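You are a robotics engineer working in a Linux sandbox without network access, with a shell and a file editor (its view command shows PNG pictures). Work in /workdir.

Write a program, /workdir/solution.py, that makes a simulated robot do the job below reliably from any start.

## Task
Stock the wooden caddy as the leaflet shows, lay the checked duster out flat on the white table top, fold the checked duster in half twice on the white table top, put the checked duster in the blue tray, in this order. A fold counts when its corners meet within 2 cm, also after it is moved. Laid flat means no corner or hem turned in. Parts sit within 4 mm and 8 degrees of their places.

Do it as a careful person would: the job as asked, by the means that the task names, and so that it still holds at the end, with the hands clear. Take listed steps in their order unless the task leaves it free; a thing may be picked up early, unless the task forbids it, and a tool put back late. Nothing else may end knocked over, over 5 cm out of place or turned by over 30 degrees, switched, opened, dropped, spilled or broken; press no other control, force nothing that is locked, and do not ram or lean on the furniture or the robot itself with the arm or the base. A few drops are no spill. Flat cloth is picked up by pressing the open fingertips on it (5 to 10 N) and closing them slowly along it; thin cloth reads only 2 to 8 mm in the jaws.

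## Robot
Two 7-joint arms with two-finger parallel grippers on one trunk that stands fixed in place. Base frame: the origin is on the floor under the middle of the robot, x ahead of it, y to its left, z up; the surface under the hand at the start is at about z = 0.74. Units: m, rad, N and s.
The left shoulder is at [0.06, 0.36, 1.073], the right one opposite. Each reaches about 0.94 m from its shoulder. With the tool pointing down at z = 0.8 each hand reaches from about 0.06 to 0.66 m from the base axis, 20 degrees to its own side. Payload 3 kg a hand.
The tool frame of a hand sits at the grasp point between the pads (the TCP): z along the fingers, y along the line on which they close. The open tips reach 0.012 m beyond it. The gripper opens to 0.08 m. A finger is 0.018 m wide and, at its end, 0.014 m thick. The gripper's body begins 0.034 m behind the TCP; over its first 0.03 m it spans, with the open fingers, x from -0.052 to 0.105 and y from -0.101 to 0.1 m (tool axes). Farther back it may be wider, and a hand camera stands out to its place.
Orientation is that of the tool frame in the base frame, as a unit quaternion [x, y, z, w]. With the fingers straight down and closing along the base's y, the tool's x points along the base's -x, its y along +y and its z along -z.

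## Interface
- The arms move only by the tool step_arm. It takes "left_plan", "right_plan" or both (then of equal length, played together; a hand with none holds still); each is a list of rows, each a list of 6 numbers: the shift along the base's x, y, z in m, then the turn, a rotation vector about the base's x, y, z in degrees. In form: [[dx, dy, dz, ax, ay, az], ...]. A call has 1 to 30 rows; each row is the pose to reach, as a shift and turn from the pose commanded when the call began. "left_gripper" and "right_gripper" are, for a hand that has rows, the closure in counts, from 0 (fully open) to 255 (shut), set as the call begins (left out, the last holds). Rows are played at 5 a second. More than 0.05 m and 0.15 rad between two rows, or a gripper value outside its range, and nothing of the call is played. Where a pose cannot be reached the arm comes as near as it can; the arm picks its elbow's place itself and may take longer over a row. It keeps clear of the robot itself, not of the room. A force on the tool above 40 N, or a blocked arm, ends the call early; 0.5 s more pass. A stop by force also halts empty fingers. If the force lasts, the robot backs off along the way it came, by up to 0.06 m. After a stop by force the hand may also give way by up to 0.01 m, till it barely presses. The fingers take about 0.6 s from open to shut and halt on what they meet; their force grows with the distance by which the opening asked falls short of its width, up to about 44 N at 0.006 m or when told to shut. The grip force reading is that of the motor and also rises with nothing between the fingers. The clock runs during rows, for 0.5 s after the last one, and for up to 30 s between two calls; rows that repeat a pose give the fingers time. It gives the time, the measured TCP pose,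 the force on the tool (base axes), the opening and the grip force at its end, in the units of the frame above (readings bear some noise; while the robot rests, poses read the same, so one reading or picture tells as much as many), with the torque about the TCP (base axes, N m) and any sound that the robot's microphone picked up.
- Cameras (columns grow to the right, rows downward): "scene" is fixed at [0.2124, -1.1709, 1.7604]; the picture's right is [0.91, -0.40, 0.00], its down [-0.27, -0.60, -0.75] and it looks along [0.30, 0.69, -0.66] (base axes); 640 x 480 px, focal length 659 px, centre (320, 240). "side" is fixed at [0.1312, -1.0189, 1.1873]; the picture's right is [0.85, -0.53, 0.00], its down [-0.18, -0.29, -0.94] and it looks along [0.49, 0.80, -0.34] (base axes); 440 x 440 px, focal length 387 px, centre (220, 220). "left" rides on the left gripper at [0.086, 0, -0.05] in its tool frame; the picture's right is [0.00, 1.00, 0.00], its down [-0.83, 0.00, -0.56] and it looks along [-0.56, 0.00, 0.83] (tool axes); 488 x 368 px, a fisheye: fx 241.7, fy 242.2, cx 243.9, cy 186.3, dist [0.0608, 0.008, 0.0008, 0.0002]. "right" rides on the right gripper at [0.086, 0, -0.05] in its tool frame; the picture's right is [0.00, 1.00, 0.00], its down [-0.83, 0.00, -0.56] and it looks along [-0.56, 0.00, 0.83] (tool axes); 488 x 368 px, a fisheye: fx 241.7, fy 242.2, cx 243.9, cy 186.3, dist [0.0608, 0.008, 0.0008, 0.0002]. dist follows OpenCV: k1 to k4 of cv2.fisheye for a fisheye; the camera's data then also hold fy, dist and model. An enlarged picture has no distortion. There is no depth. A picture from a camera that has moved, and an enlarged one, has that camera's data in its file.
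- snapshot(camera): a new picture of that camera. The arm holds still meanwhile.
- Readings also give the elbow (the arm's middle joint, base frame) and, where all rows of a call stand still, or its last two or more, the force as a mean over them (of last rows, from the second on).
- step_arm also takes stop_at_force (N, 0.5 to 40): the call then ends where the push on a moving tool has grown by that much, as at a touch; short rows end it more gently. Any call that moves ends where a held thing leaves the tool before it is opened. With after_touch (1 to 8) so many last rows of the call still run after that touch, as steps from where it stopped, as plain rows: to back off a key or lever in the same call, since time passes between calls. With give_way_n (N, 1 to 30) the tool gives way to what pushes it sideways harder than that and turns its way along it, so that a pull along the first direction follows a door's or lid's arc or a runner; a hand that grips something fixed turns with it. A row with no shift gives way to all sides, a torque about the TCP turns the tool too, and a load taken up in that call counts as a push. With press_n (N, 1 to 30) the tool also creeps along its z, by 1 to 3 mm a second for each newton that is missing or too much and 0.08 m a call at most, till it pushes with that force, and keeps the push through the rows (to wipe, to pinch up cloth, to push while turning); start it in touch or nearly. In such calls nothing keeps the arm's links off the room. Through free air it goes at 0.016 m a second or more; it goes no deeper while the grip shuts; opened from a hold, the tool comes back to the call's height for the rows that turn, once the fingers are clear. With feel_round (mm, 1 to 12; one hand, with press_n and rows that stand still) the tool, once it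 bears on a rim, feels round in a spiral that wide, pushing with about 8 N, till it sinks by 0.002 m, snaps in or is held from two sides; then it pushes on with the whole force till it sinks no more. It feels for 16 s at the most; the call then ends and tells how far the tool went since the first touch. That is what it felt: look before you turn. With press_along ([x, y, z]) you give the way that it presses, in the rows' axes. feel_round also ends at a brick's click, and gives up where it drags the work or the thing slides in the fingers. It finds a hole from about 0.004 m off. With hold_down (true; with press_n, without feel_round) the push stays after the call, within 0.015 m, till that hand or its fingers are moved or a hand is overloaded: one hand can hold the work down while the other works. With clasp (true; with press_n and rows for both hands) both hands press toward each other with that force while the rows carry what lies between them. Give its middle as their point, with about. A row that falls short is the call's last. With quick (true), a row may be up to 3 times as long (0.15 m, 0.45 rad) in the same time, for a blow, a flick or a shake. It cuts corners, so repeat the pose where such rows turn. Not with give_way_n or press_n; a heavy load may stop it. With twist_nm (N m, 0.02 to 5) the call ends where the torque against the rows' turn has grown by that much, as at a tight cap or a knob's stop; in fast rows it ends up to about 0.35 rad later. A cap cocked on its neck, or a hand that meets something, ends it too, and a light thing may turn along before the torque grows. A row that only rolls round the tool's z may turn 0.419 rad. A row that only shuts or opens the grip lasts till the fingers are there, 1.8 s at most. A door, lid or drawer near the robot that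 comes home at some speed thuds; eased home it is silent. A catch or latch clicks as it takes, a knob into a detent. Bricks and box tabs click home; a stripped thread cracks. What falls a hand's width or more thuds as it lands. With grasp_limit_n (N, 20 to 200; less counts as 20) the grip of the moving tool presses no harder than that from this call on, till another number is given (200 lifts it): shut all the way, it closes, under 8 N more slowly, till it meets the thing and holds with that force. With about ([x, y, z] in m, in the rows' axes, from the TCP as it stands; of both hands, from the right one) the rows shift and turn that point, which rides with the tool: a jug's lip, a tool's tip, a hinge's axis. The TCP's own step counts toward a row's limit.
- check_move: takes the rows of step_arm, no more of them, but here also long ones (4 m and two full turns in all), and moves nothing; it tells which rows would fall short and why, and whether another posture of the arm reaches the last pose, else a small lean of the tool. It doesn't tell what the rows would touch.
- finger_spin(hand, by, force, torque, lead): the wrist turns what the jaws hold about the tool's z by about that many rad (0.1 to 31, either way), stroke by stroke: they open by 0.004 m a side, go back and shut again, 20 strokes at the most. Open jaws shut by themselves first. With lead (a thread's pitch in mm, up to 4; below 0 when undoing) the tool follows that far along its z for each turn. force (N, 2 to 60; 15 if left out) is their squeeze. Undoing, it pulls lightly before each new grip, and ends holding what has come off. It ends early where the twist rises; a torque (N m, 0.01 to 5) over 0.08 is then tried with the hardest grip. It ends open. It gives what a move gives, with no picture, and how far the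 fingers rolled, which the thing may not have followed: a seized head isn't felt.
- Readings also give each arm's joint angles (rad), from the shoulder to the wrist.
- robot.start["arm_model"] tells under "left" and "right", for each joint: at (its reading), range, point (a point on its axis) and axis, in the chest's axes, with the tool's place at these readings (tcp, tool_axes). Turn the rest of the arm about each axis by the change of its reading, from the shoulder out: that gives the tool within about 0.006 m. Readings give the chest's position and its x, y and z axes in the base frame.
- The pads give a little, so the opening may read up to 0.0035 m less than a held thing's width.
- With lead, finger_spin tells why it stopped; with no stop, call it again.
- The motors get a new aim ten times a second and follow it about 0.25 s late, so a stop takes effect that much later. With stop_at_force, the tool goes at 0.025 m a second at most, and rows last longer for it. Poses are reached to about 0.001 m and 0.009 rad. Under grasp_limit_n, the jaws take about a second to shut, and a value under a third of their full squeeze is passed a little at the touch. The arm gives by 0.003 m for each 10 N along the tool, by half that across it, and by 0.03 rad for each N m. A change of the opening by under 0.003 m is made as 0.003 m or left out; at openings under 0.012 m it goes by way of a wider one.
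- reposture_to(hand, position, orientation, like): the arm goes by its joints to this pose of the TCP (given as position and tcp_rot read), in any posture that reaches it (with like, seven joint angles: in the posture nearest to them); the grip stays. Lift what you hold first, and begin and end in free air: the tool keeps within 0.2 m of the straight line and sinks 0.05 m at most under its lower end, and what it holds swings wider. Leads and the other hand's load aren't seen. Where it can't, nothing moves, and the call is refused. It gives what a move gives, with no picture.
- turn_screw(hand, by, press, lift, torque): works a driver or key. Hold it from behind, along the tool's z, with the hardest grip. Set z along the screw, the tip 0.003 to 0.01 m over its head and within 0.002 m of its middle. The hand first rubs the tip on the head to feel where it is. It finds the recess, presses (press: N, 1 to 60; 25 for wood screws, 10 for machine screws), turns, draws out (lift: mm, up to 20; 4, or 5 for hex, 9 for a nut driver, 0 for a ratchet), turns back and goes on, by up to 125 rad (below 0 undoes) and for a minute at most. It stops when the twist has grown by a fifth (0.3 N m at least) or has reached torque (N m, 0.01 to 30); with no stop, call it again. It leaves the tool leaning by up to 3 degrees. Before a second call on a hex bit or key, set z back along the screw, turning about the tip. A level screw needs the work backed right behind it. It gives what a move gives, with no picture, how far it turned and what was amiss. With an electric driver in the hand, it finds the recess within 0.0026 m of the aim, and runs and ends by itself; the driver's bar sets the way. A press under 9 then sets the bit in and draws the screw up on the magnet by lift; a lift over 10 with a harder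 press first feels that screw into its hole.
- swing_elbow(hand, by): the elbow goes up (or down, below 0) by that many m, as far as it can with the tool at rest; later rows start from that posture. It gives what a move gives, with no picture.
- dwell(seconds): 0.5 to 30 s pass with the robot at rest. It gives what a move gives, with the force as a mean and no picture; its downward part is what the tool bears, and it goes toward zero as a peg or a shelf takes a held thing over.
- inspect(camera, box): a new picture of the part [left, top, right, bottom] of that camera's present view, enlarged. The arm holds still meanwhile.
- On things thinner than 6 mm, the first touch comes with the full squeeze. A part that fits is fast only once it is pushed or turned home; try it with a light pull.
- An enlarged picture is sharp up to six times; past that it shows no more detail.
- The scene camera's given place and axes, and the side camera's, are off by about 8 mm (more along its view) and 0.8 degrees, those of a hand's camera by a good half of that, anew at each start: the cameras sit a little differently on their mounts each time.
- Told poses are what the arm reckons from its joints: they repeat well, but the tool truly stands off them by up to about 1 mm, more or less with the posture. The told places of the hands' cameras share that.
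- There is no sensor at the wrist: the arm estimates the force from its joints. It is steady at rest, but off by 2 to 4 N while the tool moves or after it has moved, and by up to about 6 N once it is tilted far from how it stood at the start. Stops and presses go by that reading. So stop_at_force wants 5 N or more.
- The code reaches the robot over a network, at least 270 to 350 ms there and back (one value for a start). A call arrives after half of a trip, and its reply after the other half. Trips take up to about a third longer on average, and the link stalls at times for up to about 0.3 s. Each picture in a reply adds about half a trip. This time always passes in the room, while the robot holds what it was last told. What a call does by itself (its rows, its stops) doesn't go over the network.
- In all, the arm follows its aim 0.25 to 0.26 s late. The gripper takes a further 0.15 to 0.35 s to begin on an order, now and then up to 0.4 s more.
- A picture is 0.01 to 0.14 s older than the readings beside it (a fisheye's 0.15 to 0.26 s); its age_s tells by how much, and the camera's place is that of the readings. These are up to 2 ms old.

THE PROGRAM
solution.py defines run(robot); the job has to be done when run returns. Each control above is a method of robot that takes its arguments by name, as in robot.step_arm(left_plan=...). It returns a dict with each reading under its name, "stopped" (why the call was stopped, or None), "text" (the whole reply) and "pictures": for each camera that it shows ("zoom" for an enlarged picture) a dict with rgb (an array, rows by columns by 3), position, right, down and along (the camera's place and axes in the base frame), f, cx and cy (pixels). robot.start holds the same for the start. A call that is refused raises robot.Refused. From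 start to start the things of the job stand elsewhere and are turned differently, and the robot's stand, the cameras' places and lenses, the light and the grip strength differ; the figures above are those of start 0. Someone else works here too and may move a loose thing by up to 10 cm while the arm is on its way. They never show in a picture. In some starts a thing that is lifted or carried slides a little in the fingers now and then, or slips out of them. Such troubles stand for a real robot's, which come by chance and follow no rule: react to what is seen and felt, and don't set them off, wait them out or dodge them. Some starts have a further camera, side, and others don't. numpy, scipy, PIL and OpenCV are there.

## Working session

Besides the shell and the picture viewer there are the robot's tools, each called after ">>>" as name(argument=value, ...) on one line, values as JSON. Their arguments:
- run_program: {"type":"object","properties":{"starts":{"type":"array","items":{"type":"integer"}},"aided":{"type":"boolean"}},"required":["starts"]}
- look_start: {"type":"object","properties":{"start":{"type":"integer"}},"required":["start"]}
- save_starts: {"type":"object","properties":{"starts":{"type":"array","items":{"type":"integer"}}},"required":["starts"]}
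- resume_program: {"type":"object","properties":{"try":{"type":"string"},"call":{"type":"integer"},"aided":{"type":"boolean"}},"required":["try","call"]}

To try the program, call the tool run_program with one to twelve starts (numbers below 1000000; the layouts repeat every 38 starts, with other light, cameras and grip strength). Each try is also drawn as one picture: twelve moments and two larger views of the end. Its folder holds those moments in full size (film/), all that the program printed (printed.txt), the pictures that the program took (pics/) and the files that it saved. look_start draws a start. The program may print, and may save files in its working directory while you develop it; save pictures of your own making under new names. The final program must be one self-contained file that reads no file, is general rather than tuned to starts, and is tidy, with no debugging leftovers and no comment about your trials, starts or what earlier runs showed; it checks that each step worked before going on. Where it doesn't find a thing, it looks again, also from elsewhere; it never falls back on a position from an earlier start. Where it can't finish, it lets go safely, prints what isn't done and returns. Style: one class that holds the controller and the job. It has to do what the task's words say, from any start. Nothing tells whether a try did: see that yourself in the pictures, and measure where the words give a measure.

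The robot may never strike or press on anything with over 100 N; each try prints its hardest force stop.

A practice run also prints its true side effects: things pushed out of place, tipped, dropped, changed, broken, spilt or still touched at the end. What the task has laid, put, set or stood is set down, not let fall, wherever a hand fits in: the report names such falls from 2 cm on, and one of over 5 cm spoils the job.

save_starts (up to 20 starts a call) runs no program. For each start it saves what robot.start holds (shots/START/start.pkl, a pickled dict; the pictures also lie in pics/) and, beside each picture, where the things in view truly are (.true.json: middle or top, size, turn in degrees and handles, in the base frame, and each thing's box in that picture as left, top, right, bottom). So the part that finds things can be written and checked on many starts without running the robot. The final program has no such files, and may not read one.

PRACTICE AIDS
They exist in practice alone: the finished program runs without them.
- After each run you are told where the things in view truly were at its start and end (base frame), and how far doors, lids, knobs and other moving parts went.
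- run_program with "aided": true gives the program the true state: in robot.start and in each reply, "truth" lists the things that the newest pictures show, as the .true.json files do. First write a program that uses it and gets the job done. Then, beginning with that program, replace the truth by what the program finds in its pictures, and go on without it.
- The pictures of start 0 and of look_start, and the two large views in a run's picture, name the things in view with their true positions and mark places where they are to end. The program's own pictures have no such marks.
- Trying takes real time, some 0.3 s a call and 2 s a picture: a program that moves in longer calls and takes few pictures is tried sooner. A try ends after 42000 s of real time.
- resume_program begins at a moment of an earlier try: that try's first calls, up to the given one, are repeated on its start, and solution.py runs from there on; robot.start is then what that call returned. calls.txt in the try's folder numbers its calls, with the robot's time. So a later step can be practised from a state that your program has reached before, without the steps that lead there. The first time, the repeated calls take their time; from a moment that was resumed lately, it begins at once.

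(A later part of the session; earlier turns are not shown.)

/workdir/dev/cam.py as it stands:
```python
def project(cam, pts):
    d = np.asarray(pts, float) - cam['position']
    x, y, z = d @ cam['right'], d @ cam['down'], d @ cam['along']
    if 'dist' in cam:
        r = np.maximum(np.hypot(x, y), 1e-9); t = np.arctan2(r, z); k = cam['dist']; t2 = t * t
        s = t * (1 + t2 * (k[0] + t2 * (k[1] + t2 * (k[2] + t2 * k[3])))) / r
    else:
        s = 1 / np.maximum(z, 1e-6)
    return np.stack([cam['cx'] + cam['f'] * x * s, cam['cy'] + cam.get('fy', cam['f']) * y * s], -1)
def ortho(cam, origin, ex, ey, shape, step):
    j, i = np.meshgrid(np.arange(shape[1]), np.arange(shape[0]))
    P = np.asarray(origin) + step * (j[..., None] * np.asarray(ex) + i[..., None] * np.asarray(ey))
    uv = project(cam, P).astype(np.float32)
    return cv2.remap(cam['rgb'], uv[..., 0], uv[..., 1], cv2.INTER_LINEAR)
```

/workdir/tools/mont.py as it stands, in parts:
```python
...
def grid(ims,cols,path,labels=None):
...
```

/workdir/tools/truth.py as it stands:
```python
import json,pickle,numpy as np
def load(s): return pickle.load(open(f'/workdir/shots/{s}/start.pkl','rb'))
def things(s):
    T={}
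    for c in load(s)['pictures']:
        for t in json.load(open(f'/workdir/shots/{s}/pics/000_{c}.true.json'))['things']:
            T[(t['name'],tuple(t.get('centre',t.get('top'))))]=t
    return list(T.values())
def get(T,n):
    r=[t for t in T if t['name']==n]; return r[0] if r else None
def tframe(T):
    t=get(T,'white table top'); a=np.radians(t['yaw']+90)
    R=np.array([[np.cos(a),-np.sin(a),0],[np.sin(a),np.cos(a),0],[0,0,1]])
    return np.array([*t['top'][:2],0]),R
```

View /workdir/view/a.png

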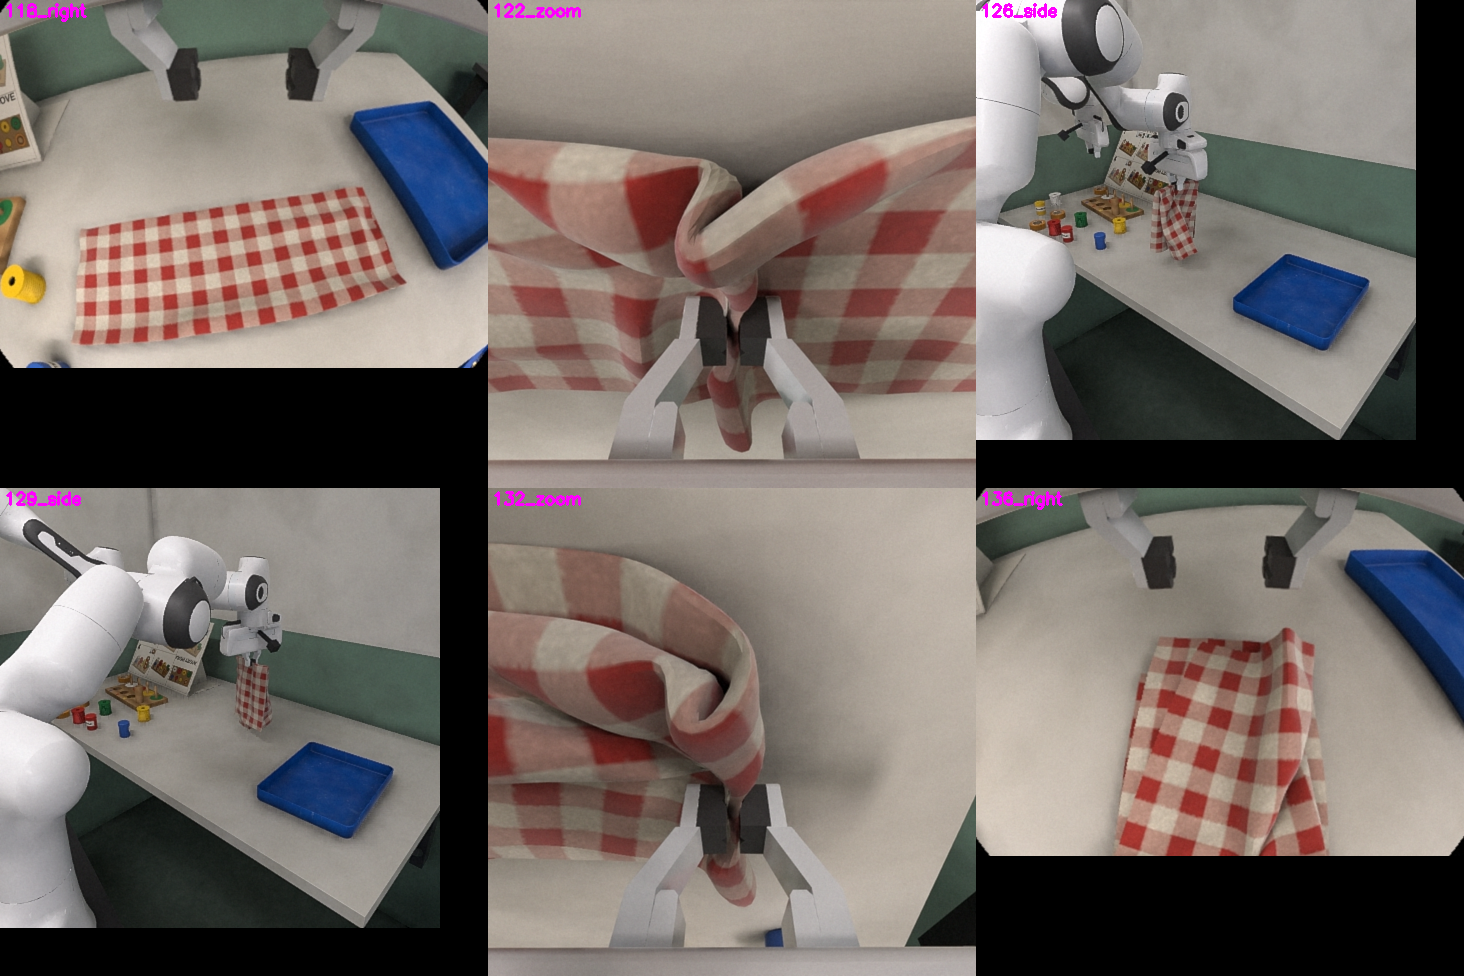

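```bash
cd /workdir && cat > /tmp/t1.py <<'E'
import sys; sys.path.insert(0,'/workdir/tools')
from truth import *; from mont import grid; import cv2
exec(open('/workdir/dev/cam.py').read())
ims=[]
for s in (2,10,18,26,33):
    st=load(s)
    for c in ('scene','left','right','side'):
        if c not in st['pictures']: ims.append(np.zeros((10,10,3))); continue
        cam={k:(np.array(v) if isinstance(v,list) else v) for k,v in st['pictures'][c].items()}
        ims.append(ortho(cam,(1.45,1.15,0.74),(0,-1,0),(-1,0,0),(240,380),0.006))
grid(ims,4,'/workdir/view/a.png')
P=[];Lf=[]
for s in range(38):
    T=things(s);o,R=tframe(T)
    for t in T:
        if any(k in t['name'] for k in ('spool','pot','tape')): P.append((np.array(t['centre'])-o)@R)
    l=get(T,'caddy leaflet'); c=get(T,'wooden caddy'); ty=get(T,'white table top')['yaw']
    if l: print(s,'leaf',np.round((np.array(l['centre'])-o)@R,3)[:2],l['yaw']-ty,'caddy',np.round((np.array(c['centre'])-o)@R,3)[:2],c['yaw']-ty)
P=np.array(P); print(P.min(0),P.max(0))
st=load(0); print(st['arm_model']['left']); print({k:v for k,v in st['pictures']['left'].items() if k!='rgb'})
for s in range(0,38,4): st=load(s); print(s,st['left_position'],st['right_position'],list(st['pictures']))
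E
python3 /tmp/t1.py
```

```text
0 leaf [0.206 0.382] -1.0 caddy [-0.052  0.315] 2.0
18 leaf [0.187 0.385] -6.0 caddy [-0.068  0.277] 175.0
23 leaf [0.206 0.324] 3.0 caddy [-0.001  0.339] 175.0
29 leaf [0.21  0.422] -1.0 caddy [-0.028  0.303] 157.0
30 leaf [0.206 0.452] -2.0 caddy [-0.046  0.408] 0.0
31 leaf [0.22  0.338] 4.0 caddy [-0.031  0.352] 6.0
35 leaf [0.186 0.397] 9.0 caddy [-0.038  0.297] 185.0
37 leaf [0.208 0.403] 6.0 caddy [0.004 0.26 ] -1.0
[-0.34324191  0.05470445  0.749     ] [0.08497346 0.65621724 0.764     ]
{'at': [0.01169, -0.19879, 0.06807, 2.3541, 0.01571, 0.98681, 0.06981], 'range': [[-2.86234, 2.86234], [-1.72788, 1.72788], [-2.86234, 2.86234], [0.10472, 3.03687], [-2.86234, 2.86234], [-0.57596, 3.12414], [-3.64774, 2.07694]], 'point': [[0.06, 0.36, 0.0], [0.06, 0.36, 0.0], [-0.0024, 0.3607, 0.3098], [0.0782, 0.3542, 0.326], [0.4429, 0.3274, 0.1828], [0.4429, 0.3274, 0.1828], [0.5307, 0.3213, 0.0758]], 'axis': [[0.0, 0.0, -1.0], [0.0117, 0.9999, 0.0], [0.1975, -0.0023, -0.9803], [0.0784, 0.9968, 0.0134], [-0.8318, 0.0579, 0.5521], [0.0697, 0.9976, 0.0003], [0.0008, -0.0004, 1.0]], 'slides': [False, False, False, False, False, False, False], 'tcp': [0.5306, 0.3214, -0.0242], 'tool_axes': [[-1.0, 0.0, 0.0008], [0.0, 1.0, 0.0004], [-0.0008, 0.0004, -1.0]]}
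{'position': array([0.4437, 0.3213, 1.1004]), 'right': array([2.e-04, 1.e+00, 2.e-04]), 'down': array([ 8.274e-01, -3.000e-04,  5.616e-01]), 'along': array([ 5.616e-01,  2.000e-04, -8.275e-01]), 'f': 241.7, 'cx': 243.9, 'cy': 186.3, 'fy': 242.2, 'dist': array([0.0608, 0.008 , 0.0008, 0.0002]), 'model': 'fisheye', 'age_s': 0.204}
0 [0.5303, 0.3218, 1.0488] [0.649, -0.1986, 1.0779] ['scene', 'right', 'left', 'side']
4 [0.4897, 0.2232, 1.0299] [0.6392, -0.146, 1.0344] ['scene', 'right', 'left', 'side']
8 [0.5125, 0.4061, 1.0652] [0.5809, -0.124, 1.0045] ['scene', 'right', 'left', 'side']
12 [0.5689, 0.4016, 1.0761] [0.6187, -0.1187, 1.0532] ['scene', 'right', 'left', 'side']
16 [0.5059, 0.1905, 1.0962] [0.6402, -0.2041, 1.0196] ['scene', 'right', 'left', 'side']
20 [0.4263, 0.3938, 1.0093] [0.406, -0.0623, 1.0916] ['scene', 'right', 'left', 'side']
24 [0.504, 0.2187, 1.0853] [0.5279, -0.2328, 1.0158] ['scene', 'right', 'left', 'side']
28 [0.5306, 0.3094, 1.0266] [0.5535, -0.1442, 1.0621] ['scene', 'right', 'left', 'side']
32 [0.483, 0.3312, 1.0317] [0.4837, -0.0356, 1.0067] ['scene', 'right', 'left', 'side']
36 [0.3793, 0.5634, 1.0993] [0.4849, 0.017, 1.0698] ['scene', 'right', 'left', 'side']
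```

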